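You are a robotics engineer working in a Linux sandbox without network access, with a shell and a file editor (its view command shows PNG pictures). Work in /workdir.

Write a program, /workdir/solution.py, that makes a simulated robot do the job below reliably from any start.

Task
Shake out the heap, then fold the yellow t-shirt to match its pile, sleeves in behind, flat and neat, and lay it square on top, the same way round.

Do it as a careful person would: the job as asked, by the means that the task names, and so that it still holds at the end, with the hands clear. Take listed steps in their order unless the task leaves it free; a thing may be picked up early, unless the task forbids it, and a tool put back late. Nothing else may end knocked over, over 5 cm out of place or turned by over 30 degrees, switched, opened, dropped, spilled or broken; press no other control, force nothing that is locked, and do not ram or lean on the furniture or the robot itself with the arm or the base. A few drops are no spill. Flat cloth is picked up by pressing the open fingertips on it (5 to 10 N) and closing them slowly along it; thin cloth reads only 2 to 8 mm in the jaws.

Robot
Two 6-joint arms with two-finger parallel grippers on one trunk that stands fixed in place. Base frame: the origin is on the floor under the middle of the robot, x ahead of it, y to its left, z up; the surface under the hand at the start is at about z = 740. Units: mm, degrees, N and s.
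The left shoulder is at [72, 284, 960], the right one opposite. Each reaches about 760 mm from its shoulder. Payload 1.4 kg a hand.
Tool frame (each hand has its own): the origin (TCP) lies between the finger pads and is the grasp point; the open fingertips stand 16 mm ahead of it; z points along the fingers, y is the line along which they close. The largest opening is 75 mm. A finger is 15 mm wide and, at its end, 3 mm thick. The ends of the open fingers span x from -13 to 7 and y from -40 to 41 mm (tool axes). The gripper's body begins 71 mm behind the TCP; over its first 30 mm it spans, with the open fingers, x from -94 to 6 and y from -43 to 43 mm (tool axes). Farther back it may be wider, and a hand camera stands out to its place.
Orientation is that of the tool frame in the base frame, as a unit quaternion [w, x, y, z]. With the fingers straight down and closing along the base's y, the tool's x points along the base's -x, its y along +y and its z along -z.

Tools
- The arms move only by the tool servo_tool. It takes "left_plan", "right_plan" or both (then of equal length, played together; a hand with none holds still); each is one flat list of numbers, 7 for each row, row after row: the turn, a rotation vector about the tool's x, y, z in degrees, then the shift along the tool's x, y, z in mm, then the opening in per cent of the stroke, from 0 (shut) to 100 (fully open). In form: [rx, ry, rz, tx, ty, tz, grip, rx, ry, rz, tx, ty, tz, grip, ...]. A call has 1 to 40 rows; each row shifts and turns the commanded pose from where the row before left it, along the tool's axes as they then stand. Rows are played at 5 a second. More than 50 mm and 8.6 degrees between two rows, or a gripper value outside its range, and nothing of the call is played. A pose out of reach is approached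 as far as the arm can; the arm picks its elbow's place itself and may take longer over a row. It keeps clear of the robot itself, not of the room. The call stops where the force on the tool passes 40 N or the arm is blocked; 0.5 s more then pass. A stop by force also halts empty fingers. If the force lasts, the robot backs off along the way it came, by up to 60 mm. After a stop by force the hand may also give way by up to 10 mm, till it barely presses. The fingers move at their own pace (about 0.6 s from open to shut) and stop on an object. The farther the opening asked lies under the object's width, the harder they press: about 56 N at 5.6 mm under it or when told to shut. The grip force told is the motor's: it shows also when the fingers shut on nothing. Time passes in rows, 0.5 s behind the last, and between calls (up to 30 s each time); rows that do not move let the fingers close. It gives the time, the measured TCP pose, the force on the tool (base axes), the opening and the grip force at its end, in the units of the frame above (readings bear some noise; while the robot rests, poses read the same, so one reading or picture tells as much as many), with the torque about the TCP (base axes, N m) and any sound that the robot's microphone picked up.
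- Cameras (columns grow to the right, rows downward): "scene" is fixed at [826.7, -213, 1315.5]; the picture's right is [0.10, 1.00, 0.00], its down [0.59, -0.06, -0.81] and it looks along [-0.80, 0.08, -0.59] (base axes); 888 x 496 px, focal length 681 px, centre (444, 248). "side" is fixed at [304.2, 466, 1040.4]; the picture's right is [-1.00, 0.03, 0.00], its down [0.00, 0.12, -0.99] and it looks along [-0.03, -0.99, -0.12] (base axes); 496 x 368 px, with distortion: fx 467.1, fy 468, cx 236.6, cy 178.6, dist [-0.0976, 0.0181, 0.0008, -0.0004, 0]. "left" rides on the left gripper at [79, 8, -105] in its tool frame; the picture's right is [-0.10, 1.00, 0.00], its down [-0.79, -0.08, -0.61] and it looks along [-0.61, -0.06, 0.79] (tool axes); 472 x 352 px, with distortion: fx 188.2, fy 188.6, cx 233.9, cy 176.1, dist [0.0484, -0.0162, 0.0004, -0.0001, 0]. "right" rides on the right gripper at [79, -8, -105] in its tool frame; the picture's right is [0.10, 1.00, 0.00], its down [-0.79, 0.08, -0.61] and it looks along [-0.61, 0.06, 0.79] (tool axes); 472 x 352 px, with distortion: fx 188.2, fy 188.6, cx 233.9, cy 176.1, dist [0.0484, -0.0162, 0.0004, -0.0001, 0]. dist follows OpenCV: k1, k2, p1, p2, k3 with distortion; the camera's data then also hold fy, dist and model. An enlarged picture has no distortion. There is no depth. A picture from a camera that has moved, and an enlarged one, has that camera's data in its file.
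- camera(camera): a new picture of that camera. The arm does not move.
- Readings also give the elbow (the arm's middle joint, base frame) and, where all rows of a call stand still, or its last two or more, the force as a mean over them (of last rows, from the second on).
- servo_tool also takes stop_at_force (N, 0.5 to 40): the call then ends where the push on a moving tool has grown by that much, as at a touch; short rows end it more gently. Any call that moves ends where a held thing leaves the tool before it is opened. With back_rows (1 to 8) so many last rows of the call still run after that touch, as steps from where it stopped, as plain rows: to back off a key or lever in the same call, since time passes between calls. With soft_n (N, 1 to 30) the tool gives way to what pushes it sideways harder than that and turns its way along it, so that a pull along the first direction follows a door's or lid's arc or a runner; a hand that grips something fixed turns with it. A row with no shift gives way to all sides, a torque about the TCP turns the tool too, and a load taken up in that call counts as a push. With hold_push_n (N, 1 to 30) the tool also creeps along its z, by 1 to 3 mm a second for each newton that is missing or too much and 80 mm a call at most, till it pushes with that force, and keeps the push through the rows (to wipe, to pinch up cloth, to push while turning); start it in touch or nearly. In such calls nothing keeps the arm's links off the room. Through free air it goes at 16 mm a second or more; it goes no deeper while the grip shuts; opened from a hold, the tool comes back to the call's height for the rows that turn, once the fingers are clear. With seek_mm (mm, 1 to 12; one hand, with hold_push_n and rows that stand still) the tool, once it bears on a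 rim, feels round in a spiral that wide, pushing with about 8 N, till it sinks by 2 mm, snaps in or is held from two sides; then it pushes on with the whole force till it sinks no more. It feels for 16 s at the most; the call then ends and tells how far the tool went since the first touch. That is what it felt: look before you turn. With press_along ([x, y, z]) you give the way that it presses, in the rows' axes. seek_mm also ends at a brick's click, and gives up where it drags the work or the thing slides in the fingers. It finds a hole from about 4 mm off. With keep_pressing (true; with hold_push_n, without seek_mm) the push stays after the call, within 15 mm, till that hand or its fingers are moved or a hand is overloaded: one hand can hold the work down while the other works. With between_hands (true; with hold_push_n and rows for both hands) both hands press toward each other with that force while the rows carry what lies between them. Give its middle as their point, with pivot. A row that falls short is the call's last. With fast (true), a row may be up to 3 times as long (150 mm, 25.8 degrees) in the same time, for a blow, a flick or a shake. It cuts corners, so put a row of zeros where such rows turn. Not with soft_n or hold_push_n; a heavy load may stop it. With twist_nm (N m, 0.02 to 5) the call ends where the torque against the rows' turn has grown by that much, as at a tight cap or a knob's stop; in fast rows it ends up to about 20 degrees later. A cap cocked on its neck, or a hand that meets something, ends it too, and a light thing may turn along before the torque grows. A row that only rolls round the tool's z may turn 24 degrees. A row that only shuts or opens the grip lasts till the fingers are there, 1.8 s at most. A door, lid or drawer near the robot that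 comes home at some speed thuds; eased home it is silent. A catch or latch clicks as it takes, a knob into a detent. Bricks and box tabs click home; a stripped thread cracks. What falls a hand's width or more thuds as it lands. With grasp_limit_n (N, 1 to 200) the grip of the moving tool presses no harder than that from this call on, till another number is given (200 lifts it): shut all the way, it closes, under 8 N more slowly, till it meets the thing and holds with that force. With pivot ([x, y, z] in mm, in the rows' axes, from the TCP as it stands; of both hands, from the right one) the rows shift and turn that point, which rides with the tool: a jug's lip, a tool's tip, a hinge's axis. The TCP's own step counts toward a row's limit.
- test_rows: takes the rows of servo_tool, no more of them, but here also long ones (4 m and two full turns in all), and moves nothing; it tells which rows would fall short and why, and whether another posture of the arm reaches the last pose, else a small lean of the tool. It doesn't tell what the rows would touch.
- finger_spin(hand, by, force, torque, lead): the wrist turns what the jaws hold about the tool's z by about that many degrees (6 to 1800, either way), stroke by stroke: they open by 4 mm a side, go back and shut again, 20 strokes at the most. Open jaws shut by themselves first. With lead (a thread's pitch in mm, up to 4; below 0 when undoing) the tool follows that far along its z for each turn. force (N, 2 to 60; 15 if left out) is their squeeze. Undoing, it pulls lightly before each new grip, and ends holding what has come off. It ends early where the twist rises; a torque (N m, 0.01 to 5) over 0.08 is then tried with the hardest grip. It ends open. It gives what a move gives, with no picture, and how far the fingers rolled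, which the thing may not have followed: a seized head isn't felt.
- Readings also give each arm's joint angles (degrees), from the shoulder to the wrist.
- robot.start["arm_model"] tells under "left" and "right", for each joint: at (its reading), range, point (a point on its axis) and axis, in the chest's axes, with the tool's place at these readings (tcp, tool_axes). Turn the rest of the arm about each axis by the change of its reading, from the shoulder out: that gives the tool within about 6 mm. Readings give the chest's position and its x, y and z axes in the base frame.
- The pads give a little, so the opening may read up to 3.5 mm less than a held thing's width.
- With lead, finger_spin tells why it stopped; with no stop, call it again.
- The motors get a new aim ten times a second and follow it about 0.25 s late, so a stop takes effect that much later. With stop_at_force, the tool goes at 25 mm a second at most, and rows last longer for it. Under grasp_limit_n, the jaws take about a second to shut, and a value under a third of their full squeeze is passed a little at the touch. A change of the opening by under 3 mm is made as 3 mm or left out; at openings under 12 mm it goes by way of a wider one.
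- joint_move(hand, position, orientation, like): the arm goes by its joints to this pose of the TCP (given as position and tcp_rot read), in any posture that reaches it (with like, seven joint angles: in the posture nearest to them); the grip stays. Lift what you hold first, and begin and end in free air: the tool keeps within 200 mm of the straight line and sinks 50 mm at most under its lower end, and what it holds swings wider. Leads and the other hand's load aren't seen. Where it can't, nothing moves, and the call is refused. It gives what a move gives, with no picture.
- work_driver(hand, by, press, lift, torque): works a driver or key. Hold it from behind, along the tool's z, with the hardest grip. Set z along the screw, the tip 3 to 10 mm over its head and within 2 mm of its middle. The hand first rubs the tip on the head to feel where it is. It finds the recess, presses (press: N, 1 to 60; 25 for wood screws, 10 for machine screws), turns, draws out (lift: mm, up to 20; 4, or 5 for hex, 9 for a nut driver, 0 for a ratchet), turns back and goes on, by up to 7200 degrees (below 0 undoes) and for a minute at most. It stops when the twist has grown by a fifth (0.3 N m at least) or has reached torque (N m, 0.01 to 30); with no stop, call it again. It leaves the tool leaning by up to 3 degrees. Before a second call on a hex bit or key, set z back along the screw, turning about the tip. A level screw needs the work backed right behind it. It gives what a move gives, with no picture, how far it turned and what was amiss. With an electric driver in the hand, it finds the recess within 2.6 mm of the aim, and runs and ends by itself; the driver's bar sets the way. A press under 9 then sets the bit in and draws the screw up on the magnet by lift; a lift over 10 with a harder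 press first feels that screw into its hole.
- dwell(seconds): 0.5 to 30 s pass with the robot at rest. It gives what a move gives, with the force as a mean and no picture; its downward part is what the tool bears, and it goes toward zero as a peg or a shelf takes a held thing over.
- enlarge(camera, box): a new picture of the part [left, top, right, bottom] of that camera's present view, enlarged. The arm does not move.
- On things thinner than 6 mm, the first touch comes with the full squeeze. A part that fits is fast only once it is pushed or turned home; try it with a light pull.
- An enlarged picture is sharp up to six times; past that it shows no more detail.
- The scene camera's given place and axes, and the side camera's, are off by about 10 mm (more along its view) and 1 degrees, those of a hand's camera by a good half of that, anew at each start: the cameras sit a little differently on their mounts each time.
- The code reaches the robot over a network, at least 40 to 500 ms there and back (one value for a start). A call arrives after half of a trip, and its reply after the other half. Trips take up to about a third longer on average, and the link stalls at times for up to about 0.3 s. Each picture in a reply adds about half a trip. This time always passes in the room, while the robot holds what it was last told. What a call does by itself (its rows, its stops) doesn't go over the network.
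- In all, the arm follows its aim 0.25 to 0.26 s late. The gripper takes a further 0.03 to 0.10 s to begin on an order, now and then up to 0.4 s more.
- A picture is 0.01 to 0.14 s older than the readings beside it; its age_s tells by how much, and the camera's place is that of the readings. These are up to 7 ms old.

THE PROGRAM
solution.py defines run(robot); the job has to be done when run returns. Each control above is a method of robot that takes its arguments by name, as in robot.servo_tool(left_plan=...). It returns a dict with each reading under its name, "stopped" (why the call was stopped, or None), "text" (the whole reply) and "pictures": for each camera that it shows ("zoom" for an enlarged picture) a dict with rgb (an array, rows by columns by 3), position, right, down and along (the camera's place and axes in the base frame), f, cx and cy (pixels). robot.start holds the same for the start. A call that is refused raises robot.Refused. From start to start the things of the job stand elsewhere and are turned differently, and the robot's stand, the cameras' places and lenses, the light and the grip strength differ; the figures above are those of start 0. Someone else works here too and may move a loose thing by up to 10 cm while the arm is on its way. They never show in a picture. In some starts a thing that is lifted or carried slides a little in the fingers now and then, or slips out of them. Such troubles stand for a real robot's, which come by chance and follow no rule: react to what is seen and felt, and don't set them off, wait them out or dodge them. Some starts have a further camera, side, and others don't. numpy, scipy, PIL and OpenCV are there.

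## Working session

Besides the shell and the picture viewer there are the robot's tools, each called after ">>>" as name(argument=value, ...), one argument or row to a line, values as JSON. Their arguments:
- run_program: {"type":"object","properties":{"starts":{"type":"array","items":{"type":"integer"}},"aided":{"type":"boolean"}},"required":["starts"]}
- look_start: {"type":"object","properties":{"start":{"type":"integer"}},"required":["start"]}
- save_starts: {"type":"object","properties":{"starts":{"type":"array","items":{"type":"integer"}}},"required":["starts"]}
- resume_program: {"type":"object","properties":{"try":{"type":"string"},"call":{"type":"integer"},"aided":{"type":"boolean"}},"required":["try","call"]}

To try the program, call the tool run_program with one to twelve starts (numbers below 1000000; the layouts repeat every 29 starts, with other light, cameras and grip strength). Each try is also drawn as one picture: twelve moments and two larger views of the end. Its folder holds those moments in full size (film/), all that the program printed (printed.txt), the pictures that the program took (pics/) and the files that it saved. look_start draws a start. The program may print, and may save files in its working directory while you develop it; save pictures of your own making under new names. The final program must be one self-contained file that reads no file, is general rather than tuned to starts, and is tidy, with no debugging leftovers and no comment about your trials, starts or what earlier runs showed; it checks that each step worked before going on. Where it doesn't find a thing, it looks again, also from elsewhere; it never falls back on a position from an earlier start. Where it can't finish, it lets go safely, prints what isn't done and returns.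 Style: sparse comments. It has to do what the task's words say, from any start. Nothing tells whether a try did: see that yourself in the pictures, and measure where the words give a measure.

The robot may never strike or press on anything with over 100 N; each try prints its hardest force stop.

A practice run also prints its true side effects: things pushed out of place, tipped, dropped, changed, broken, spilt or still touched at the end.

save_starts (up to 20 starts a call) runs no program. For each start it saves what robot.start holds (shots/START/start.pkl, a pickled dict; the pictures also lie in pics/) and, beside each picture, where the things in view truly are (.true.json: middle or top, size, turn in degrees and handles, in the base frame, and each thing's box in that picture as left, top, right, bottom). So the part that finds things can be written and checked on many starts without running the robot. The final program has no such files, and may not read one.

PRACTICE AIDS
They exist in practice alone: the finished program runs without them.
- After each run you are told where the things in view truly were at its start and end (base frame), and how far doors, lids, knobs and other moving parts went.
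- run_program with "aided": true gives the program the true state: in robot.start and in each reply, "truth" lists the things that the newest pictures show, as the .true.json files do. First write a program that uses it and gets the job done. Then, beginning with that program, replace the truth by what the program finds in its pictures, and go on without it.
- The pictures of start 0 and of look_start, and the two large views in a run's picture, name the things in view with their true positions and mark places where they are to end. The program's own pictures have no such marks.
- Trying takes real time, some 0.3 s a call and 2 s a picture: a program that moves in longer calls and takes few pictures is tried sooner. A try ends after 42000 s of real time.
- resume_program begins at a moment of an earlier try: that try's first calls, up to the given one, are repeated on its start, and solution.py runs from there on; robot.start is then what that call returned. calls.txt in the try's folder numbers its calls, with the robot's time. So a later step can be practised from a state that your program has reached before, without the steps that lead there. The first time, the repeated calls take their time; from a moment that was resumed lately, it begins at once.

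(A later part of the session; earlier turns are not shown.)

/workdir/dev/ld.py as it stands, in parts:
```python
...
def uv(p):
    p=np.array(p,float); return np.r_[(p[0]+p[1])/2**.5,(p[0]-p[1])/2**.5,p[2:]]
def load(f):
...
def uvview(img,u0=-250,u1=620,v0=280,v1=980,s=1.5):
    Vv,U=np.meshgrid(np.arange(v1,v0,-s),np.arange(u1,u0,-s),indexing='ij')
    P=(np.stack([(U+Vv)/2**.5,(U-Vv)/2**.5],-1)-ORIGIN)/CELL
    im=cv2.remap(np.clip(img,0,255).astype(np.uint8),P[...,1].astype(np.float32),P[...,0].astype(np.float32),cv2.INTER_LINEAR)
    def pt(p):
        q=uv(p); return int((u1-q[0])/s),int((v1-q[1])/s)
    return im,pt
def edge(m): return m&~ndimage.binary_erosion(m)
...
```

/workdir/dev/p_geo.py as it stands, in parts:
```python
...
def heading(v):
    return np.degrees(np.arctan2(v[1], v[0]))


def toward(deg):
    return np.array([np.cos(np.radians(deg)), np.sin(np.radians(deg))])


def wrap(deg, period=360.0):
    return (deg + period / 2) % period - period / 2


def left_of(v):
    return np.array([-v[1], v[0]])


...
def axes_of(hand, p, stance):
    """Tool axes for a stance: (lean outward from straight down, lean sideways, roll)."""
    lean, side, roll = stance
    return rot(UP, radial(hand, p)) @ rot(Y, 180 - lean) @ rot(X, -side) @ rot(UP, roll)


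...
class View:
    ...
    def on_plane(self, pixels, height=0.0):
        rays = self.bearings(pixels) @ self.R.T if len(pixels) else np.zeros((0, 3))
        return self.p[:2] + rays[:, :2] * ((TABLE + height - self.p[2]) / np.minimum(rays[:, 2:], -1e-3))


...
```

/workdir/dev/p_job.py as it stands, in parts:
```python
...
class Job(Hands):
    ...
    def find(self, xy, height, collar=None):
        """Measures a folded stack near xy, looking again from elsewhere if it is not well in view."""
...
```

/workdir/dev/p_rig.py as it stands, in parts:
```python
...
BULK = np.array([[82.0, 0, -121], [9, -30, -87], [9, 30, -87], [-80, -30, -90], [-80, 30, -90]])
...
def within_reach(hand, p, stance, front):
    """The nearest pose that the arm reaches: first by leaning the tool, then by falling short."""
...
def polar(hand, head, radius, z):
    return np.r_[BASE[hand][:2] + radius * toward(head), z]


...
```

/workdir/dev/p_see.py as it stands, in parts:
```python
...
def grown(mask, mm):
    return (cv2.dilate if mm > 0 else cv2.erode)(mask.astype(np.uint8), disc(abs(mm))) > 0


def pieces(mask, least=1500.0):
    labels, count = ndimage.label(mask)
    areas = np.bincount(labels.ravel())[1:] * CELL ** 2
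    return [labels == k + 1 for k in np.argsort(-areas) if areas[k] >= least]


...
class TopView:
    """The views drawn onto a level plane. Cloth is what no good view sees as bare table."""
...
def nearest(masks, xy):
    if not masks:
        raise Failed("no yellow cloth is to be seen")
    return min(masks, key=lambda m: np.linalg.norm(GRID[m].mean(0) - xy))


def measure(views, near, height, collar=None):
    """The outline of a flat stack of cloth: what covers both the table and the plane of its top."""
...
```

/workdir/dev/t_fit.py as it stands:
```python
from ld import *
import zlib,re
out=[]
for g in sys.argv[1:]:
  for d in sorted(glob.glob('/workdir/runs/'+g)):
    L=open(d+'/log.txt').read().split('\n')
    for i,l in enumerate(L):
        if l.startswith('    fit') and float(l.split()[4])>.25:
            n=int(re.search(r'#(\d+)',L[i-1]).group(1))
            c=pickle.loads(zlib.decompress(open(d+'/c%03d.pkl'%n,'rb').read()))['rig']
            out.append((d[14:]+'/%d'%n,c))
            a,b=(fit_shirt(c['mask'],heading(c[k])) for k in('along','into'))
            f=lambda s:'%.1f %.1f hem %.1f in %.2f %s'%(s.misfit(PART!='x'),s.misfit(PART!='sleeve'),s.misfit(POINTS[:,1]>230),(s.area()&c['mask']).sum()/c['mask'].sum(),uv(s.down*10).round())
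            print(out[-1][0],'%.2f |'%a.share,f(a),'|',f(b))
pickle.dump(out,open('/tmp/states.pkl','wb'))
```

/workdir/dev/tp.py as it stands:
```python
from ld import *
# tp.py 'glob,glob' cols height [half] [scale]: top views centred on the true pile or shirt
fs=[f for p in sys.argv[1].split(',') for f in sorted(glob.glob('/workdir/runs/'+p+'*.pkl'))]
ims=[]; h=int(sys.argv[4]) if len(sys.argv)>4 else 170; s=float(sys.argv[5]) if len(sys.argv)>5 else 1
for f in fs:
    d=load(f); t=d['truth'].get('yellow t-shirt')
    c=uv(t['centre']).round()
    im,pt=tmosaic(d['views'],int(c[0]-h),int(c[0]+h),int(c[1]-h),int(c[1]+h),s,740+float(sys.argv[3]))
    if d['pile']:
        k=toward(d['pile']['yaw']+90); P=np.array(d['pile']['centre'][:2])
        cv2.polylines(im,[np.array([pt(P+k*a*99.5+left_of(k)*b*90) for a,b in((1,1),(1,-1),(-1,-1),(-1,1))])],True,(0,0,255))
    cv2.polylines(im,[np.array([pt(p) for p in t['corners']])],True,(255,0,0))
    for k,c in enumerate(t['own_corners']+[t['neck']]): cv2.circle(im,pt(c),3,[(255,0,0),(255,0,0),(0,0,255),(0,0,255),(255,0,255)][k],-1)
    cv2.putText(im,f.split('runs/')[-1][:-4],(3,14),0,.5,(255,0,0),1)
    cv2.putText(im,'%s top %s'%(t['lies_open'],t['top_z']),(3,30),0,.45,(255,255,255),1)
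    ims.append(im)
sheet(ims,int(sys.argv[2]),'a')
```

```bash
cd /workdir/dev; python3 t_fit.py '064_*' | cut -c1-130
```

```text
064_start11/103 0.70 | 10.9 7.8 hem 2.3 in 0.96 [10.  0.] | 13.0 10.2 hem 6.5 in 0.98 [-0. 10.]
064_start11/126 0.98 | 4.6 4.3 hem 4.6 in 0.98 [-9. -4.] | 4.6 4.4 hem 4.6 in 0.98 [-9. -4.]
064_start12/88 0.69 | 10.8 8.0 hem 2.0 in 0.96 [10.  1.] | 13.5 11.0 hem 13.0 in 0.97 [  2. -10.]
064_start12/111 0.97 | 4.8 3.0 hem 2.5 in 0.98 [-10.  -3.] | 13.2 11.4 hem 8.1 in 0.81 [  2. -10.]
064_start13/85 0.68 | 11.2 8.2 hem 1.8 in 0.94 [10.  1.] | 13.8 11.4 hem 14.0 in 0.95 [  0. -10.]
064_start13/113 0.90 | 8.1 7.8 hem 10.1 in 0.99 [-10.  -1.] | 13.8 11.7 hem 9.6 in 0.88 [ -1. -10.]
064_start13/138 0.81 | 9.0 7.3 hem 1.7 in 0.97 [10.  2.] | 11.1 7.8 hem 3.4 in 0.93 [  2. -10.]
064_start13/161 0.90 | 6.9 8.5 hem 12.7 in 0.98 [-9. -4.] | 12.5 10.6 hem 9.2 in 0.88 [7. 8.]
064_start13/184 0.93 | 6.7 5.8 hem 3.8 in 0.99 [10. -0.] | 14.2 12.0 hem 10.5 in 0.85 [  2. -10.]
064_start13/207 0.86 | 10.0 8.7 hem 3.3 in 0.99 [-10.  -2.] | 13.6 12.3 hem 8.8 in 0.86 [  2. -10.]
064_start13/230 0.97 | 4.7 3.4 hem 1.7 in 0.98 [-10.  -3.] | 13.8 11.4 hem 10.5 in 0.83 [-4.  9.]
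064_start14/103 0.71 | 10.9 8.1 hem 2.3 in 0.96 [10.  1.] | 13.2 10.7 hem 12.6 in 0.96 [  1. -10.]
064_start14/126 0.97 | 4.2 2.1 hem 1.4 in 0.99 [-10.  -2.] | 13.1 11.3 hem 7.6 in 0.80 [  2. -10.]
064_start16/103 0.40 | 14.6 12.6 hem 8.4 in 0.97 [ 7. -7.] | 14.9 13.9 hem 18.8 in 0.96 [-7.  7.]
064_start16/147 0.67 | 12.5 12.7 hem 17.1 in 0.98 [-9.  4.] | 13.7 11.2 hem 11.5 in 0.96 [-3. 10.]
064_start16/161 0.67 | 12.2 12.7 hem 17.0 in 0.98 [-9.  4.] | 13.6 10.6 hem 7.7 in 0.98 [ 1. 10.]
064_start16/183 0.43 | 15.2 14.0 hem 10.6 in 0.98 [ 8. -6.] | 12.9 13.5 hem 15.3 in 0.99 [-5.  9.]
064_start16/205 0.60 | 14.0 11.2 hem 6.8 in 0.88 [-10.  -1.] | 13.9 11.2 hem 8.1 in 0.99 [  1. -10.]
064_start16/241 0.58 | 13.6 10.6 hem 6.3 in 0.92 [-10.  -1.] | 14.0 11.2 hem 7.0 in 0.99 [  1. -10.]
064_start16/277 0.57 | 13.7 10.8 hem 6.1 in 0.93 [-10.  -0.] | 14.1 11.3 hem 6.8 in 0.99 [  0. -10.]
064_start16/300 0.62 | 14.1 12.1 hem 10.0 in 1.00 [ 8. -6.] | 13.6 11.7 hem 12.8 in 0.99 [-2. 10.]
064_start16/312 0.58 | 14.0 11.1 hem 5.8 in 0.93 [-10.  -2.] | 14.3 11.7 hem 7.9 in 0.99 [  2. -10.]
064_start16/348 0.53 | 13.9 11.0 hem 6.1 in 0.95 [-10.  -2.] | 14.2 11.5 hem 7.7 in 0.99 [  2. -10.]
064_start16/384 0.53 | 13.5 10.5 hem 5.5 in 0.97 [-10.  -1.] | 13.9 11.1 hem 6.8 in 0.98 [  1. -10.]
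064_start17/78 0.67 | 10.5 8.2 hem 2.0 in 0.95 [10.  2.] | 13.9 11.5 hem 13.9 in 0.95 [  0. -10.]
064_start17/101 0.99 | 2.9 2.7 hem 2.0 in 0.99 [-10.  -2.] | 13.0 11.2 hem 7.7 in 0.78 [-2. 10.]
064_start17/253 0.72 | 12.1 8.8 hem 7.8 in 0.99 [10. -0.] | 14.2 11.5 hem 6.3 in 0.83 [ -0. -10.]
064_start17/284 0.78 | 10.2 7.5 hem 1.9 in 1.00 [9. 3.] | 12.9 11.1 hem 6.5 in 0.92 [ 3. -9.]
064_start17/307 0.91 | 8.4 8.8 hem 12.7 in 0.98 [-9. -4.] | 13.7 11.1 hem 8.3 in 0.87 [-7.  8.]
064_start17/330 0.98 | 3.8 3.1 hem 1.9 in 0.98 [10.  1.] | 12.9 11.2 hem 7.6 in 0.79 [-1. 10.]
064_start17/353 0.90 | 7.1 8.7 hem 12.9 in 0.98 [-9. -4.] | 12.6 10.6 hem 9.2 in 0.88 [6. 8.]
064_start17/375 0.94 | 6.8 5.8 hem 5.5 in 0.99 [10.  0.] | 12.8 11.1 hem 7.8 in 0.81 [  1. -10.]
064_start17/398 0.81 | 13.0 10.6 hem 10.2 in 0.95 [9. 5.] | 14.2 12.4 hem 8.6 in 0.86 [-3.  9.]
064_start17/423 0.84 | 8.6 8.3 hem 3.4 in 0.98 [10.  1.] | 12.1 9.9 hem 6.0 in 0.92 [  1. -10.]
064_start17/446 0.95 | 5.3 3.8 hem 4.1 in 0.99 [-10.  -2.] | 13.2 11.5 hem 7.7 in 0.80 [-2. 10.]
064_start19/124 0.71 | 10.4 7.6 hem 2.0 in 0.98 [10.  1.] | 13.3 10.2 hem 5.2 in 0.97 [  1. -10.]
064_start19/149 0.93 | 6.6 5.4 hem 4.1 in 0.99 [-10.  -2.] | 11.0 10.1 hem 8.7 in 0.91 [8. 6.]
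064_start26/121 0.70 | 9.7 7.1 hem 1.4 in 0.99 [10.  0.] | 13.3 10.6 hem 7.0 in 0.97 [ 0. 10.]
064_start26/144 0.96 | 4.4 2.7 hem 2.5 in 0.99 [-10.  -2.] | 10.8 10.7 hem 9.3 in 0.90 [7. 7.]
064_start28/78 0.69 | 10.1 8.3 hem 2.4 in 0.96 [10.  2.] | 13.7 11.2 hem 13.8 in 0.95 [  0. -10.]
064_start28/102 0.99 | 5.3 3.6 hem 3.8 in 0.98 [-10.  -2.] | 13.2 11.5 hem 7.6 in 0.77 [-2. 10.]
064_start4/78 0.68 | 10.8 8.4 hem 2.3 in 0.95 [10.  1.] | 13.8 11.5 hem 14.3 in 0.95 [  0. -10.]
064_start4/106 0.99 | 3.8 4.1 hem 4.3 in 0.98 [-10.  -2.] | 13.0 11.2 hem 7.8 in 0.78 [-2. 10.]
064_start4/218 0.32 | 16.4 14.7 hem 11.5 in 0.96 [-10.   2.] | 16.2 14.3 hem 10.6 in 0.99 [ 1. 10.]
064_start4/245 0.62 | 14.1 14.6 hem 19.9 in 0.92 [10. -1.] | 12.4 12.6 hem 10.2 in 0.99 [ 7. -7.]
064_start4/267 0.68 | 14.8 12.3 hem 7.1 in 0.80 [-10.  -1.] | 9.9 8.8 hem 10.3 in 0.99 [ -0. -10.]
064_start4/290 0.71 | 14.1 11.8 hem 6.4 in 0.78 [-10.  -2.] | 9.9 8.7 hem 9.8 in 0.98 [  1. -10.]
064_start4/312 0.74 | 14.6 12.0 hem 6.6 in 0.79 [-10.  -3.] | 9.6 8.3 hem 9.4 in 0.98 [  1. -10.]
064_start4/334 0.75 | 14.2 11.9 hem 6.9 in 0.78 [-10.  -2.] | 9.4 8.0 hem 9.2 in 0.99 [  1. -10.]
064_start4/357 0.76 | 14.1 11.7 hem 6.8 in 0.78 [-10.  -2.] | 9.2 7.7 hem 8.9 in 0.99 [  2. -10.]
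064_start4/379 0.77 | 13.9 11.5 hem 6.5 in 0.78 [-10.  -2.] | 9.2 7.7 hem 8.8 in 0.99 [  2. -10.]
064_start4/402 0.80 | 12.4 10.4 hem 8.7 in 0.90 [ 6. -8.] | 12.4 10.2 hem 10.6 in 0.99 [ 4. -9.]
064_start4/424 0.70 | 13.4 10.9 hem 6.5 in 1.00 [-9. -3.] | 13.1 10.3 hem 6.2 in 0.88 [-4.  9.]
064_start4/446 0.77 | 11.3 8.1 hem 9.2 in 0.99 [9. 4.] | 13.7 11.6 hem 7.5 in 0.82 [-4.  9.]
064_start4/463 0.75 | 12.1 9.2 hem 11.2 in 1.00 [9. 4.] | 13.4 10.8 hem 6.1 in 0.85 [ 3. -9.]
064_start5/78 0.67 | 10.9 8.0 hem 1.6 in 0.95 [10.  2.] | 13.6 10.8 hem 6.0 in 0.98 [  3. -10.]
064_start5/101 0.98 | 3.8 3.1 hem 2.5 in 0.99 [-10.  -2.] | 12.9 11.2 hem 7.5 in 0.79 [-3. 10.]
064_start7/155 0.69 | 10.0 8.6 hem 2.9 in 0.95 [10.  2.] | 13.8 11.3 hem 13.6 in 0.95 [ -0. -10.]
064_start7/178 0.91 | 7.2 7.6 hem 10.2 in 0.99 [-9. -4.] | 7.2 7.6 hem 10.2 in 0.99 [-9. -4.]
064_start7/201 0.97 | 5.8 3.9 hem 2.0 in 0.98 [10. -0.] | 12.9 10.7 hem 7.5 in 0.80 [ -0. -10.]
064_start7/224 0.91 | 7.0 6.3 hem 7.3 in 1.00 [-10.  -2.] | 11.6 11.4 hem 9.8 in 0.92 [7. 7.]
```

```bash
cd /workdir/dev; python3 tp.py '064_start13/v113,064_start13/v161,064_start17/v307,064_start17/v353,064_start7/v178,064_start7/v224,064_start19/v149,064_start14/v126' 4 4 260 1.3; python3 lays.py '06[0-4]_*'
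```

```text
255 064_start13 -u first 218 depth 23 25 open 2.9 2.4 n2 laidz 759 748 -> fit 3.36 hem 1.74 sl 179.27 ang 16
260 064_start17 +u first 221 depth 36 25 open 2.8 3.6 n2 laidz 757 747 -> fit 8.83 hem 12.69 sl 191.69 ang 21
264 064_start7 +u first 224 depth 32 29 open 2.5 1.9 n2 laidz 765 749 -> fit 6.32 hem 7.3 sl 179.63 ang 12
265 064_start17 +u first 224 depth 32 21 open 3.2 2.5 n2 laidz 763 745 -> fit 8.7 hem 12.94 sl 217.11 ang 26
266 064_start14 +u first 220 depth 33 25 open 2.9 1.8 n2 laidz 760 749 -> fit 2.11 hem 1.45 sl 186.21 ang 10
268 064_start7 +u first 226 depth 29 8 open 2.1 2.1 n2 laidz 763 747 -> fit 7.61 hem 10.17 sl 195.94 ang 24
269 064_start13 +u first 229 depth 28 13 open 2.6 2.2 n2 laidz 760 748 -> fit 8.5 hem 12.73 sl 216.39 ang 24
271 064_start4 +u first 231 depth 37 30 open 2.5 2.2 n3 laidz 760 747 -> fit 4.06 hem 4.3 sl 213.72 ang 9
272 064_start17 +u first 233 depth 28 24 open 2.8 1.9 n2 laidz 757 745 -> fit 2.72 hem 2.03 sl 212.82 ang 9
273 064_start26 +u first 233 depth 28 20 open 1.9 2.6 n2 laidz 763 749 -> fit 2.74 hem 2.48 sl 183.84 ang 13
275 064_start12 +u first 237 depth 26 23 open 2.2 2.2 n2 laidz 757 748 -> fit 3.02 hem 2.48 sl 183.16 ang 15
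277 064_start5 +u first 240 depth 28 26 open 3.2 3.1 n2 laidz 760 748 -> fit 3.07 hem 2.47 sl 206.43 ang 14
277 064_start11 +u first 239 depth 31 27 open 2.1 2.1 n2 laidz 754 744 -> fit 4.34 hem 4.55 sl 213.49 ang 24
279 064_start19 +u first 238 depth 29 26 open 2.7 1.7 n2 laidz 764 746 -> fit 5.42 hem 4.1 sl 190.51 ang 9
281 064_start13 +u first 247 depth 35 27 open 2.4 1.9 n2 laidz 761 749 -> fit 8.71 hem 3.29 sl 167.04 ang 11
281 064_start17 +u first 240 depth 27 37 open 2.5 1.8 n2 laidz 759 746 -> fit 3.79 hem 4.08 sl 175.85 ang 12
283 064_start13 +u first 242 depth 26 25 open 2.2 2.2 n3 laidz 761 748 -> fit 7.81 hem 10.14 sl 189.41 ang 5
287 064_start28 +u first 228 depth 29 11 open 2.6 2.2 n2 laidz 761 744 -> fit 3.6 hem 3.8 sl 193.78 ang 11
```

View /workdir/v/a.jpg

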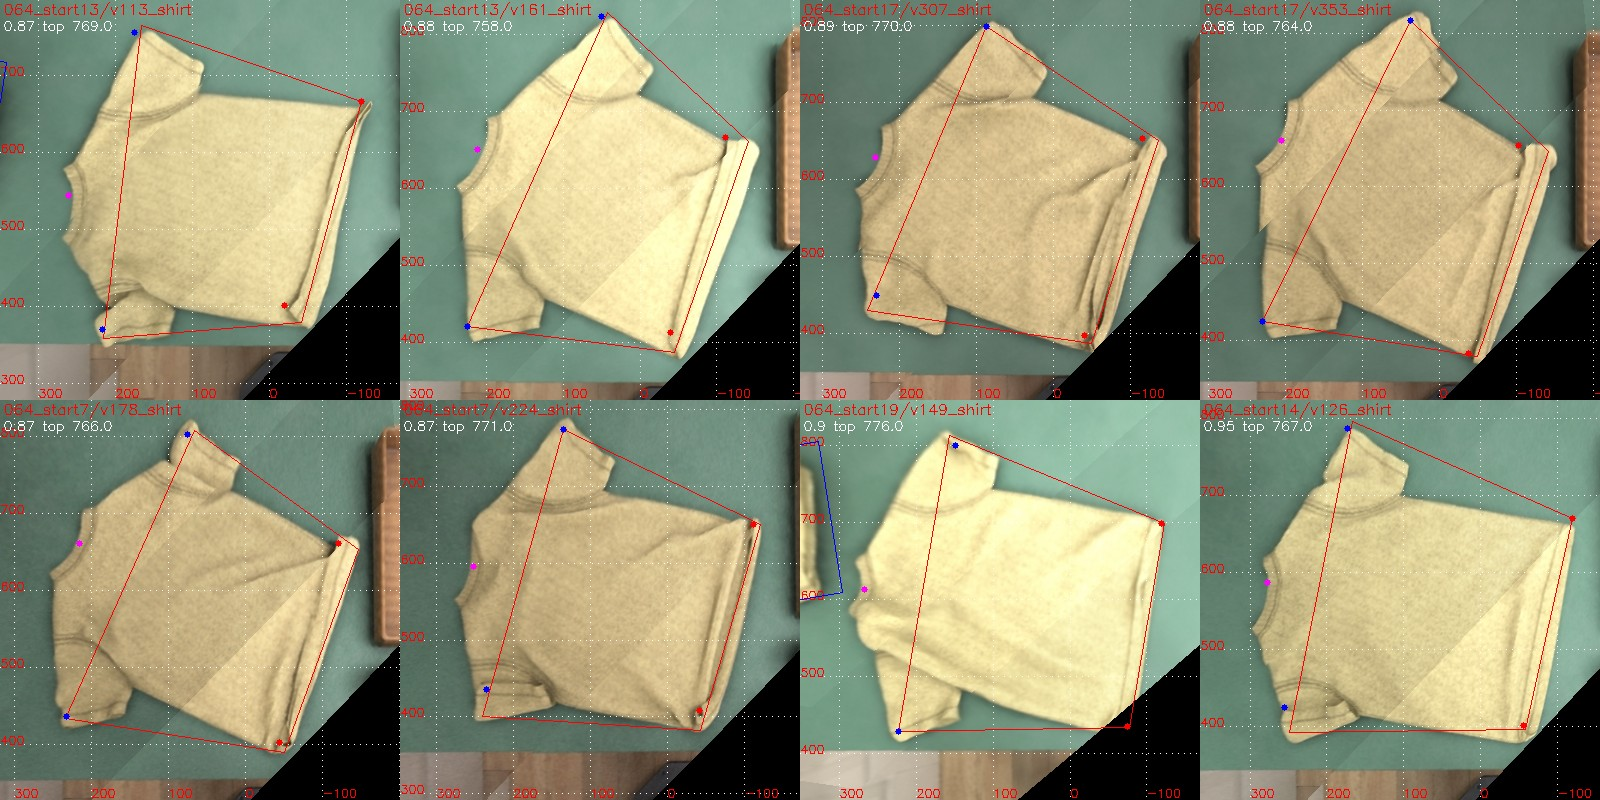

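```bash
cd /workdir/dev; grep -B1 "box" ../runs/064_start4/log.txt | sed -n '1,30p' | cut -c1-150 | grep -B1 "209"; tail -8 ../runs/064_start11/log.txt | cut -c1-170;  tail -5 ../runs/064_start19/log.txt | cut -c1-170; cat t_meas.py; cat tp.py
```

```text
== find #212 t=314 real 2188 top 782.0 open 0.3 (477, 581, 60) (479, 590, 57)
    box [ 65. 466.] theta 176 [209. 187.] fill 0.93
   !! call 354 servo_tool stopped: stopped in row 6 (right hand): the force on the tool changed by as much as was asked; the commanded pose now lies on the row's line, as
pushed   #355 t=513.0 r uv [368. 327. 731.] err [ 1. -1.  0.] F [-0. -0.  0.] open 0.0 st [ 39. -19. -88.]
== find #360 t=519 real 3031 top 830.0 open 0.29 (349, 486, 169) (355, 492, 171)
    box [385. 484.] theta 99 [209. 194.] fill 0.85
== find #364 t=522 real 3034 top 830.0 open 0.29 (349, 486, 169) (355, 492, 171)
    box [388. 487.] theta 103 [209. 198.] fill 0.87
GAVE UP the pile is not back in its place
END 534.0 home [505. 554.] pile [388. 487.] -6.36784553527832 [169. 196.] [209. 198.]
pushed   #373 t=583.0 r uv [327. 744. 743.] err [0. 3. 6.] F [-2. -1.  1.] open 0.0 st [57.  2. 90.]
== find #378 t=589 real 3156 top 819.0 open 0.3 (412, 687, 86) (413, 682, 87)
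    box [431. 684.] theta 76 [209. 217.] fill 0.87
GAVE UP the pile is not back in its place
END 601.4 home [380. 690.] pile [431. 684.] -4.014175415039091 [164. 195.] [209. 217.]
from ld import *
ims=[]
for f in sys.argv[1:]:
    d=load(glob.glob('/workdir/runs/'+f+'*.pkl')[0]); V=d['views']
    cal=load(glob.glob('/workdir/runs/'+f.split('/')[0]+'/v*cal.pkl')[0]); col=table_colour(cal['views'])
    c=uv(d['pile']['centre']).round()
    row=[cv2.resize(v.rgb,(402,300)) for v in V]
    for h in (2,41):
        t=TopView(V,col,h); im=t.rgb.copy(); im[edge(t.cloth)]=(255,0,0)
        im,pt=uvview(im,c[0]-200,c[0]+200,c[1]-150,c[1]+150,1.0)
        k=toward(d['pile']['yaw']+90); P=np.array(d['pile']['centre'][:2])
        cv2.polylines(im,[np.array([pt(P+k*a*99.5+left_of(k)*b*90) for a,b in((1,1),(1,-1),(-1,-1),(-1,1))])],True,(0,0,255))
        row.append(im)
    ims.append(np.hstack(row))
cv2.imwrite('/workdir/v/a.jpg',np.vstack(ims)[...,::-1])
from ld import *
# tp.py 'glob,glob' cols height [half] [scale]: top views centred on the true pile or shirt
fs=[f for p in sys.argv[1].split(',') for f in sorted(glob.glob('/workdir/runs/'+p+'*.pkl'))]
ims=[]; h=int(sys.argv[4]) if len(sys.argv)>4 else 170; s=float(sys.argv[5]) if len(sys.argv)>5 else 1
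for f in fs:
    d=load(f); t=d['truth'].get('yellow t-shirt')
    c=uv(t['centre']).round()
    im,pt=tmosaic(d['views'],int(c[0]-h),int(c[0]+h),int(c[1]-h),int(c[1]+h),s,740+float(sys.argv[3]))
    if d['pile']:
        k=toward(d['pile']['yaw']+90); P=np.array(d['pile']['centre'][:2])
        cv2.polylines(im,[np.array([pt(P+k*a*99.5+left_of(k)*b*90) for a,b in((1,1),(1,-1),(-1,-1),(-1,1))])],True,(0,0,255))
    cv2.polylines(im,[np.array([pt(p) for p in t['corners']])],True,(255,0,0))
    for k,c in enumerate(t['own_corners']+[t['neck']]): cv2.circle(im,pt(c),3,[(255,0,0),(255,0,0),(0,0,255),(0,0,255),(255,0,255)][k],-1)
    cv2.putText(im,f.split('runs/')[-1][:-4],(3,14),0,.5,(255,0,0),1)
    cv2.putText(im,'%s top %s'%(t['lies_open'],t['top_z']),(3,30),0,.45,(255,255,255),1)
    ims.append(im)
sheet(ims,int(sys.argv[2]),'a')
```

```bash
cd /workdir/dev; cat > t_meas.py <<'E'
from ld import *
ims=[]
for a in sys.argv[1:]:
    f,h=a.split(':'); h=float(h)
    d=load(glob.glob('/workdir/runs/'+f+'*.pkl')[0]); V=d['views']
    t=d['truth']['yellow t-shirt']; c=uv(t['centre']).round()
    row=[cv2.resize(v.rgb,(402,300)) for v in V]
    b=measure(V,np.array(t['centre'][:2]),h,np.array([1.,0]))
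    for k in (.2,.8):
        t=TopView(V,k*h); im=t.rgb.copy(); im[edge(t.cloth)]=(255,0,0); im[edge(b.mask)]=(255,255,255)
        im,pt=uvview(im,c[0]-200,c[0]+200,c[1]-150,c[1]+150,1.0)
        k=toward(d['pile']['yaw']+90); P=np.array(d['pile']['centre'][:2])
        cv2.polylines(im,[np.array([pt(P+k*a*99.5+left_of(k)*b*90) for a,b in((1,1),(1,-1),(-1,-1),(-1,1))])],True,(0,0,255))
        row.append(im)
    ims.append(np.hstack(row))
cv2.imwrite('/workdir/v/a.jpg',np.vstack(ims)[...,::-1])
E
python3 t_meas.py 064_start4/v212:22 064_start11/v364:54 064_start19/v378:54
```

```text
(no output)
```

View /workdir/v/a.jpg

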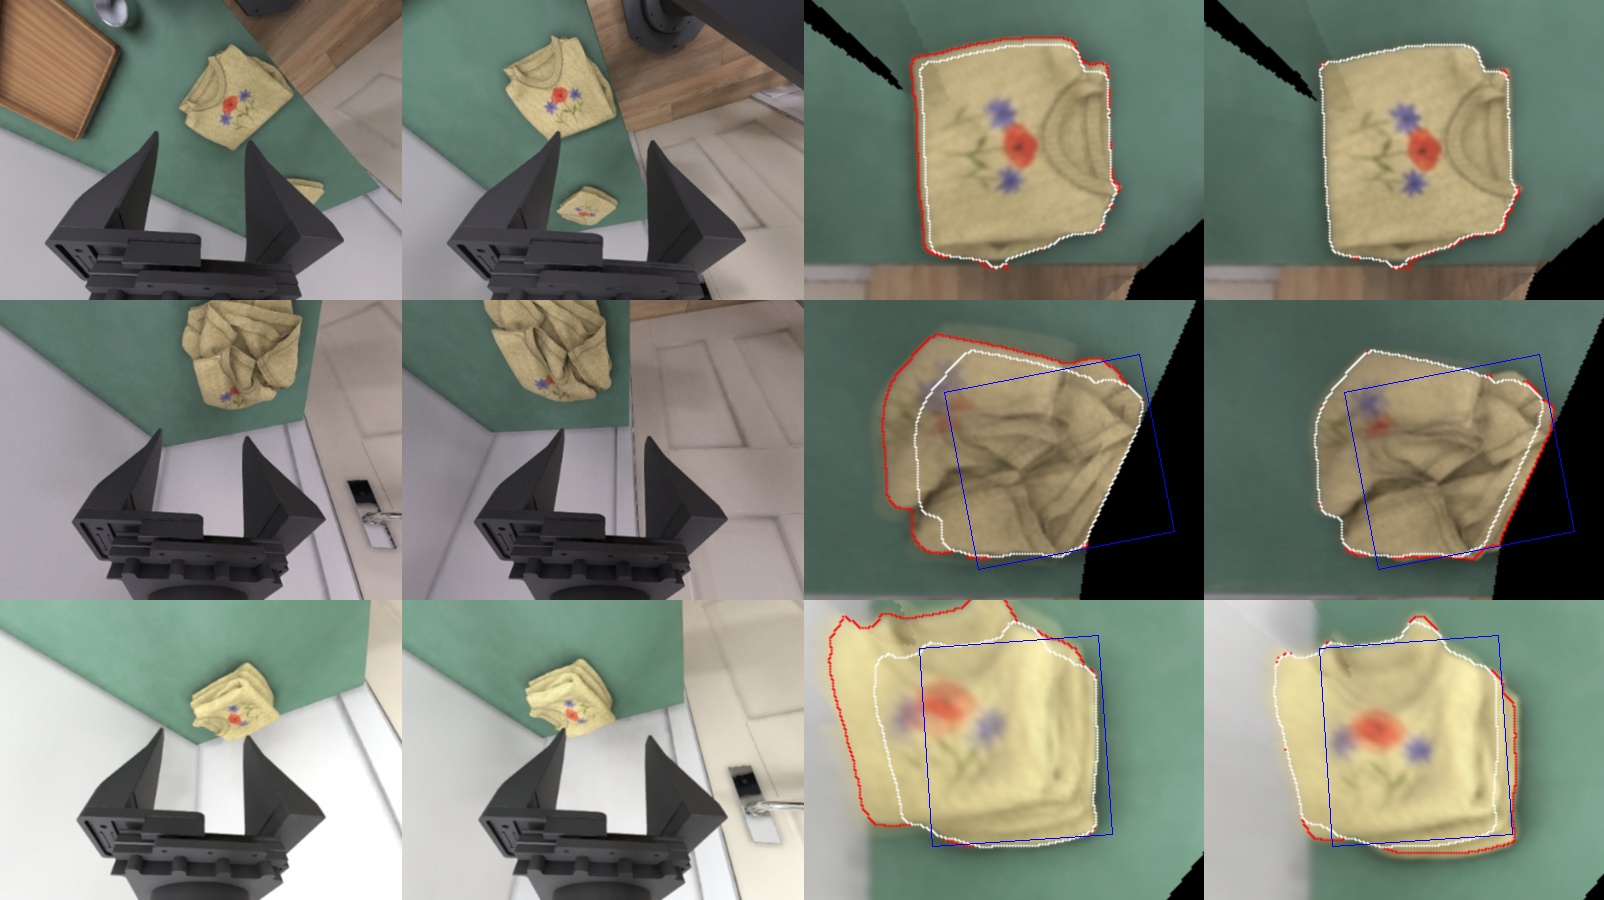

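```bash
cd /workdir/dev; sed -n '/held at \[/,$p' ../runs/064_start11/log.txt | cut -c1-150 | head -60; cat > t_st.py <<'E'
from ld import *
for f in sorted(glob.glob('/workdir/runs/06[0-4]_*/v*find.pkl')):
    d=load(f); t=d['truth']['yellow t-shirt']; p=d['pile']
    if not p or np.linalg.norm(np.subtract(t['centre'],p['centre'])[:2])>40: continue
    k=toward(p['yaw']+90); P=np.array(p['centre'][:2]); s=f[14:-9]+' %s top %d'%(uv(P).round(),t['top_z'])
    for h in (54,66,78):
        try:
            b=measure(d['views'],P,h,k); s+=' | %s %3.0f %s'%(uv(b.middle-P).round().astype(int),wrap(heading(b.collar)-heading(k)),b.size.round().astype(int))
        except Failed: pass
    print(s)
E
python3 t_st.py | awk 'NR%2==0' | head -40
```

```text
    held at [-78. -65.] [ 64. -64.]
laid     #287 t=411.5 l uv [319. 349. 802.] err [-2.  3.  6.] F [ 1.  0. -0.] open 3.2 st [ 46.   0. -17.]
laid     #287 t=411.5 r uv [376. 482. 804.] err [-5.  6.  8.] F [-3. -1.  1.] open 2.7 st [23. 11. 54.]
== find #294 t=419 real 2701 top 820.0 open 0.32 (291, 452, 158) (299, 457, 160)
    box [284. 439.] theta 162 [218. 210.] fill 0.90
    push [  1 -45  75] [334. 494.] 128.95
floor    #296 t=423.2 r uv [197. 325. 727.] err [-2. -1. -1.] F [-1.  0.  1.] open 0.0 st [ 32. -21. -90.]
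behind   #297 t=424.2 r uv [195. 330. 728.] err [ -9. -12.  -4.] F [-6. -8.  5.] open 0.0 st [ 32. -21. -90.]
   !! call 298 servo_tool stopped: stopped in row 1 (right hand): the force on the tool changed by as much as was asked; the commanded pose now lies o
pushed   #299 t=426.4 r uv [193. 327. 725.] err [-0. -1.  0.] F [ 1. -0.  0.] open 0.0 st [ 28. -21. -90.]
== find #304 t=432 real 2710 top 820.0 open 0.32 (291, 452, 158) (299, 457, 160)
    box [332. 456.] theta 114 [157. 235.] fill 0.79
    push [ 1 27 90] [400. 513.] 137.56
floor    #306 t=436.5 r uv [265. 390. 784.] err [42. 14. 60.] F [-7. -3. 13.] open 0.0 st [ 32.  -3. -90.]
behind   #307 t=438.4 r uv [237. 382. 793.] err [ 2. -1.  5.] F [-1. -1.  0.] open 0.0 st [ 32.  -3. -90.]
pushed   #308 t=444.1 r uv [353. 426. 788.] err [-2. -1.  4.] F [-2. -2.  2.] open 0.0 st [ 43. -10. -90.]
== find #313 t=450 real 2867 top 830.0 open 0.32 (328, 474, 165) (335, 479, 167)
    box [375. 477.] theta 114 [167. 231.] fill 0.83
    push [ 1 45 60] [418. 518.] 139.84
floor    #315 t=454.5 r uv [309. 392. 782.] err [36. 10. 57.] F [-4. -3. 12.] open 0.0 st [ 37.  -3. -90.]
behind   #316 t=456.4 r uv [286. 387. 791.] err [ 1. -1.  5.] F [-2.  1.  1.] open 0.0 st [ 37.  -3. -90.]
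pushed   #317 t=461.4 r uv [390. 420. 788.] err [-2.  0.  7.] F [-2. -1.  0.] open 0.0 st [ 46.  -9. -90.]
== find #322 t=467 real 2992 top 830.0 open 0.29 (349, 486, 169) (355, 492, 171)
    box [389. 484.] theta 103 [202. 197.] fill 0.87
    push [  0 -45  75] [402. 556.] 70.0
floor    #324 t=471.6 r uv [377. 326. 732.] err [-0. -3.  4.] F [-2. -1.  1.] open 0.0 st [ 42. -22. -90.]
behind   #325 t=472.8 r uv [374. 330. 732.] err [  0. -15.  -4.] F [-1. -4.  2.] open 0.0 st [ 42. -22. -90.]
   !! call 326 servo_tool stopped: stopped in row 4 (right hand): the force on the tool changed by as much as was asked; the commanded pose now lies o
pushed   #327 t=476.3 r uv [375. 327. 732.] err [ 0. -1.  0.] F [-1.  1.  0.] open 0.0 st [ 40. -19. -89.]
== find #332 t=482 real 3002 top 830.0 open 0.29 (349, 486, 169) (355, 492, 171)
    box [388. 489.] theta 100 [216. 196.] fill 0.87
== find #336 t=485 real 3005 top 830.0 open 0.29 (349, 486, 169) (355, 492, 171)
    box [384. 485.] theta 101 [212. 198.] fill 0.87
    push [  0 -45  75] [400. 557.] 68.7
floor    #338 t=489.7 r uv [367. 327. 730.] err [-2. -4.  2.] F [-2.  0.  1.] open 0.0 st [ 42. -23. -90.]
behind   #339 t=490.7 r uv [367. 330. 731.] err [  1. -17.  -4.] F [-2. -4.  1.] open 0.0 st [ 42. -23. -90.]
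   !! call 340 servo_tool stopped: stopped in row 4 (right hand): the force on the tool changed by as much as was asked; the commanded pose now lies o
pushed   #341 t=494.3 r uv [368. 327. 730.] err [ 0. -1. -0.] F [-1. -1. -0.] open 0.0 st [ 40. -20. -89.]
== find #346 t=500 real 3016 top 830.0 open 0.29 (349, 486, 169) (355, 492, 171)
    box [388. 490.] theta 100 [218. 196.] fill 0.87
== find #350 t=503 real 3019 top 830.0 open 0.29 (349, 486, 169) (355, 492, 171)
    box [384. 485.] theta 101 [214. 198.] fill 0.88
    push [  0 -45  75] [399. 558.] 68.7
floor    #352 t=507.8 r uv [368. 328. 731.] err [-1. -4.  4.] F [-2. -0.  1.] open 0.0 st [ 42. -23. -90.]
behind   #353 t=509.1 r uv [367. 330. 733.] err [  1. -18.  -3.] F [-3. -5.  2.] open 0.0 st [ 42. -23. -90.]
   !! call 354 servo_tool stopped: stopped in row 6 (right hand): the force on the tool changed by as much as was asked; the commanded pose now lies o
pushed   #355 t=513.0 r uv [368. 327. 731.] err [ 1. -1.  0.] F [-0. -0.  0.] open 0.0 st [ 39. -19. -88.]
== find #360 t=519 real 3031 top 830.0 open 0.29 (349, 486, 169) (355, 492, 171)
    box [385. 484.] theta 99 [209. 194.] fill 0.85
== find #364 t=522 real 3034 top 830.0 open 0.29 (349, 486, 169) (355, 492, 171)
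    box [388. 487.] theta 103 [209. 198.] fill 0.87
GAVE UP the pile is not back in its place
END 534.0 home [505. 554.] pile [388. 487.] -6.36784553527832 [169. 196.] [209. 198.]
064_start11/v304 [291. 452.] top 820 | [41  4]  44 [158 238] | [37  3]  44 [151 231] | [33  2]  44 [143 226]
064_start13/v427 [296. 465.] top 816 | [ 9 -4]   0 [201 198] | [ 4 -7]   0 [194 191] | [-1 -9]  -1 [188 183]
064_start13/v441 [296. 465.] top 816 | [14 -4]  -1 [195 184] | [11 -6]  -0 [190 178] | [ 7 -9]  -0 [183 173]
064_start13/v455 [296. 465.] top 816 | [13 -5]  -1 [194 185] | [ 9 -7]  -0 [189 180] | [ 5 -9]  -0 [183 174]
064_start13/v469 [296. 465.] top 816 | [14 -5]  -0 [196 184] | [11 -7]  -0 [191 177] | [  6 -10]  -0 [183 172]
064_start13/v483 [296. 465.] top 816 | [14 -3]  -1 [194 184] | [10 -5]  -0 [189 180] | [ 6 -8]  -0 [182 173]
064_start13/v497 [296. 465.] top 816 | [ 9 -5]  -1 [198 194] | [ 5 -7]  -0 [193 188] | [ 1 -9]  -0 [187 182]
064_start13/v511 [296. 465.] top 816 | [ 9 -6]  -0 [199 195] | [ 5 -7]  -1 [194 189] | [  1 -10]  -1 [188 183]
064_start14/v301 [483. 562.] top 816 | [ 16 -21]  -2 [205 202] | [  8 -24]  -1 [193 194] | [  2 -27]  -4 [180 185]
064_start17/v605 [372. 443.] top 816 | [12  0]  -1 [196 192] | [ 7 -2]  -1 [191 184] | [ 1 -4]  -1 [184 178]
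064_start17/v619 [372. 443.] top 816 | [ 9 -2]  -1 [190 191] | [ 5 -3]  -1 [185 184] | [-1 -5]  -1 [180 177]
064_start17/v633 [372. 443.] top 816 | [ 9 -1]  -1 [190 189] | [ 4 -2]  -1 [185 183] | [-1 -4]  -1 [180 176]
064_start17/v647 [372. 443.] top 816 | [ 8 -1]  -1 [188 191] | [ 4 -3]  -2 [184 184] | [-1 -5]  -3 [180 175]
064_start17/v661 [372. 443.] top 816 | [ 9 -1]  -1 [191 192] | [ 4 -3]  -1 [185 186] | [-2 -4]  -2 [181 179]
064_start17/v675 [372. 443.] top 816 | [ 9 -1]  -1 [190 190] | [ 4 -3]  -1 [186 184] | [-1 -5]  -1 [179 177]
064_start19/v351 [383. 558.] top 819 | [26 12]   1 [222 201] | [19  8]   2 [211 193] | [13  5]   3 [200 185]
064_start19/v369 [366. 684.] top 819 | [30 13]  -4 [228 203] | [24  9]  -4 [216 197] | [16  2]  -1 [203 190]
064_start26/v326 [307. 512.] top 822 | [11  3]   0 [208 196] | [7 0]   0 [201 190] | [ 2 -2]   0 [194 183]
064_start26/v340 [322. 543.] top 822 | [19  1]   4 [202 191] | [15 -1]   3 [195 186] | [ 9 -4]   1 [191 180]
064_start26/v358 [455. 607.] top 822 | [ 23 -19]  -1 [221 202] | [ 15 -23]  -1 [210 195] | [  8 -26]  -1 [198 187]
064_start28/v337 [353. 450.] top 821 | [-7 -1] -12 [201 197] | [-11  -2] -12 [195 190] | [-16  -4] -12 [190 184]
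064_start28/v351 [353. 450.] top 821 | [-6 -2] -12 [198 192] | [-11  -3] -12 [193 185] | [-15  -5] -12 [187 179]
064_start28/v365 [353. 450.] top 821 | [-5 -3] -13 [200 191] | [-10  -4] -13 [194 185] | [-14  -6] -12 [189 179]
064_start28/v379 [353. 450.] top 821 | [-4 -3] -12 [199 195] | [-8 -4] -11 [194 189] | [-13  -6] -12 [189 182]
064_start28/v393 [353. 450.] top 821 | [-7 -1] -12 [197 191] | [-11  -3] -12 [192 184] | [-16  -5] -13 [188 178]
064_start28/v407 [353. 450.] top 821 | [-4 -2] -12 [199 194] | [-9 -4] -13 [195 188] | [-13  -5] -12 [189 182]
064_start5/v355 [334. 578.] top 822 | [-16   8]  -6 [187 212] | [-22   5]  -4 [179 204] | [-27   2]  -5 [173 196]
064_start5/v368 [379. 543.] top 821 | [-6 16]  -6 [194 213] | [-12  14]  -7 [184 204] | [-18  12]  -7 [175 195]
064_start5/v384 [379. 543.] top 821 | [-4 16]  -7 [194 214] | [-10  14]  -7 [185 206] | [-16  12]  -7 [176 196]
064_start7/v384 [293. 467.] top 815 | [20 13]   0 [199 200] | [15 10]  -1 [191 194] | [10  7]  -2 [183 187]
064_start7/v402 [475. 621.] top 815 | [32 10]  -2 [221 198] | [25  6]  -3 [207 194] | [17  0]  -4 [192 187]
```

```bash
cd /workdir/dev; cat > t_st2.py <<'E'
from ld import *
n=0
for f in sorted(glob.glob('/workdir/runs/064_*/v*find.pkl')):
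    d=load(f); t=d['truth']['yellow t-shirt']; p=d['pile']; V=d['views']
    c=np.mean([v.on_plane([[236,100]],30)[0] for v in V],0)
    T_=np.array(t['centre'][:2]); P=np.array(p['centre'][:2])
    st=np.linalg.norm(T_-P)<60
    near,h=(P,72) if st else (P,40) if np.linalg.norm(c-P)<np.linalg.norm(c-T_) else (T_,22)
    low, top = TopView(V, 0.2 * h), TopView(V, 0.8 * h)
    mask = nearest(pieces(grown(grown(low.cloth & top.cloth, -8), 8), 12000), near)
    hid=(grown(mask,8)&(np.minimum(low.quality,top.quality)==0)).sum(); n+=1
    if hid: print(f[14:-9],h,hid,uv(near).round())
print(n)
E
python3 t_st2.py
```

```text
064_start11/v245 22 87 [ 84. 472.]
064_start11/v258 40 76 [344. 465.]
064_start11/v276 40 90 [291. 452.]
064_start11/v280 22 85 [ 84. 472.]
064_start11/v294 72 35 [291. 452.]
064_start11/v304 72 457 [291. 452.]
064_start11/v313 72 401 [328. 474.]
064_start11/v322 72 331 [349. 486.]
064_start11/v332 72 257 [349. 486.]
064_start11/v336 72 257 [349. 486.]
064_start11/v346 72 247 [349. 486.]
064_start11/v350 72 251 [349. 486.]
064_start11/v360 72 317 [349. 486.]
064_start11/v364 72 290 [349. 486.]
064_start12/v210 22 65 [ 78. 478.]
064_start12/v223 40 82 [345. 470.]
064_start12/v233 40 166 [345. 470.]
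064_start12/v243 40 154 [345. 470.]
064_start12/v253 40 178 [345. 470.]
064_start12/v263 40 168 [345. 470.]
064_start12/v273 40 178 [345. 470.]
064_start12/v283 40 226 [345. 470.]
064_start12/v296 22 74 [ 78. 478.]
064_start12/v311 22 52 [ 69. 477.]
064_start12/v326 22 44 [ 57. 473.]
064_start12/v357 40 399 [305. 465.]
064_start12/v361 40 370 [305. 465.]
064_start12/v373 40 375 [335. 472.]
064_start12/v377 40 385 [335. 472.]
064_start12/v381 40 393 [335. 472.]
064_start12/v385 22 401 [ 47. 470.]
064_start13/v324 22 44 [ 70. 487.]
064_start13/v337 40 18 [346. 471.]
064_start13/v347 40 158 [346. 471.]
064_start13/v357 40 170 [346. 471.]
064_start13/v369 40 378 [346. 471.]
064_start13/v373 40 345 [346. 471.]
064_start13/v413 22 66 [ 70. 487.]
064_start13/v437 72 404 [296. 465.]
064_start13/v441 72 393 [296. 465.]
064_start13/v451 72 397 [296. 465.]
064_start13/v455 72 373 [296. 465.]
064_start13/v465 72 412 [296. 465.]
064_start13/v469 72 387 [296. 465.]
064_start13/v479 72 405 [296. 465.]
064_start13/v483 72 381 [296. 465.]
064_start13/v493 72 395 [296. 465.]
064_start13/v497 72 171 [296. 465.]
064_start13/v507 72 396 [296. 465.]
064_start13/v511 72 146 [296. 465.]
064_start14/v225 22 86 [ 76. 479.]
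064_start14/v238 40 168 [348. 477.]
064_start14/v247 40 74 [341. 506.]
064_start14/v274 40 83 [300. 468.]
064_start14/v278 22 116 [ 76. 479.]
064_start17/v547 22 34 [ 81. 482.]
064_start17/v560 40 314 [342. 470.]
064_start17/v578 40 120 [301. 462.]
064_start17/v582 22 33 [ 81. 482.]
064_start17/v605 72 269 [372. 443.]
064_start17/v615 72 307 [372. 443.]
064_start17/v619 72 316 [372. 443.]
064_start17/v629 72 324 [372. 443.]
064_start17/v633 72 312 [372. 443.]
064_start17/v643 72 312 [372. 443.]
064_start17/v647 72 317 [372. 443.]
064_start17/v657 72 299 [372. 443.]
064_start17/v661 72 279 [372. 443.]
064_start17/v671 72 319 [372. 443.]
064_start17/v675 72 326 [372. 443.]
064_start19/v262 22 50 [ 70. 515.]
064_start19/v288 40 196 [344. 525.]
064_start19/v324 40 96 [298. 519.]
064_start19/v328 22 70 [ 70. 515.]
064_start19/v342 72 63 [298. 519.]
064_start26/v243 22 41 [ 71. 524.]
064_start26/v256 40 247 [353. 523.]
064_start26/v268 40 248 [353. 523.]
064_start26/v272 40 210 [353. 523.]
064_start26/v308 40 111 [307. 512.]
064_start26/v312 22 60 [ 71. 524.]
064_start26/v326 72 88 [307. 512.]
064_start26/v336 72 301 [322. 543.]
064_start26/v340 72 304 [322. 543.]
064_start26/v349 72 76 [359. 585.]
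064_start28/v208 22 93 [ 72. 475.]
064_start28/v233 40 368 [340. 473.]
064_start28/v237 40 65 [340. 473.]
064_start28/v249 40 360 [342. 475.]
064_start28/v253 40 115 [342. 475.]
064_start28/v263 40 57 [383. 487.]
064_start28/v267 40 142 [383. 487.]
064_start28/v279 40 93 [383. 487.]
064_start28/v314 22 75 [ 72. 475.]
064_start28/v337 72 129 [353. 450.]
064_start28/v347 72 382 [353. 450.]
064_start28/v351 72 127 [353. 450.]
064_start28/v361 72 350 [353. 450.]
064_start28/v365 72 121 [353. 450.]
064_start28/v375 72 342 [353. 450.]
064_start28/v379 72 128 [353. 450.]
064_start28/v389 72 372 [353. 450.]
064_start28/v393 72 127 [353. 450.]
064_start28/v403 72 338 [353. 450.]
064_start28/v407 72 110 [353. 450.]
064_start4/v212 22 2 [ 78. 467.]
064_start5/v228 22 41 [ 60. 569.]
064_start5/v241 40 87 [346. 568.]
064_start5/v253 40 102 [346. 568.]
064_start5/v257 40 60 [346. 568.]
064_start5/v269 40 61 [346. 568.]
064_start5/v273 40 77 [346. 568.]
064_start5/v285 40 56 [346. 568.]
064_start5/v289 40 58 [346. 568.]
064_start5/v325 40 100 [296. 585.]
064_start5/v329 22 52 [ 60. 569.]
064_start5/v343 72 152 [334. 578.]
064_start5/v355 72 236 [334. 578.]
064_start5/v359 72 244 [334. 578.]
064_start5/v368 72 54 [379. 543.]
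064_start5/v380 72 26 [379. 543.]
064_start5/v384 72 6 [379. 543.]
064_start7/v319 22 54 [ 69. 488.]
064_start7/v344 40 365 [343. 460.]
064_start7/v348 40 358 [343. 460.]
064_start7/v366 40 21 [293. 467.]
064_start7/v370 22 56 [ 69. 488.]
194
```

```bash
cd /workdir/dev; mkdir -p old/c14 && cp p_*.py dv.py old/c14/; cat > t_insp.py <<'E'
from ld import *
for dist in (250,320,400,460,520,560,620,680,740,790):
  s='%d'%dist
  for radius,lean in ((np.clip(dist-70,240,510),np.interp(dist,[580,760],[0,22])),(np.interp(dist,[270,460,790],[190,385,545]),0)):
    p,st=within_reach('right',polar('right',0,radius,1000),(lean,0,0),None); R=axes_of('right',p,st); c=p+R@BULK[0]
    H=c[2]-770; r=c[0]-60
    s+=' | r %d lean %.0f cam %.0f top %.0f tips %.0f palm %.0f'%(radius,st[0],r-dist,*[r+H*np.tan(np.radians(min(85,st[0]+a)))-dist for a in (-5.4,24.6,52)])
  print(s)
E
python3 t_insp.py
```

```text
250 | r 240 lean 0 cam -92 top -125 tips 69 palm 357 | r 190 lean 0 cam -142 top -175 tips 19 palm 307
320 | r 250 lean 0 cam -152 top -185 tips 9 palm 297 | r 241 lean 0 cam -161 top -194 tips 0 palm 289
400 | r 330 lean 3 cam -158 top -173 tips 23 palm 337 | r 323 lean 3 cam -165 top -179 tips 16 palm 330
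460 | r 390 lean 9 cam -170 top -149 tips 54 palm 437 | r 385 lean 8 cam -172 top -160 tips 41 palm 404
520 | r 450 lean 15 cam -181 top -125 tips 89 palm 587 | r 414 lean 10 cam -209 top -179 tips 26 palm 433
560 | r 490 lean 21 cam -190 top -102 tips 130 palm 836 | r 433 lean 14 cam -234 top -188 tips 23 palm 486
620 | r 510 lean 24 cam -235 top -129 tips 118 palm 1031 | r 462 lean 16 cam -270 top -207 tips 11 palm 549
680 | r 510 lean 26 cam -296 top -184 tips 69 palm 1098 | r 491 lean 21 cam -308 top -221 tips 12 palm 717
740 | r 510 lean 26 cam -356 top -245 tips 8 palm 1020 | r 520 lean 27 cam -347 top -228 tips 32 palm 1199
790 | r 510 lean 25 cam -405 top -297 tips -47 palm 916 | r 545 lean 32 cam -378 top -236 tips 54 palm 2170
```

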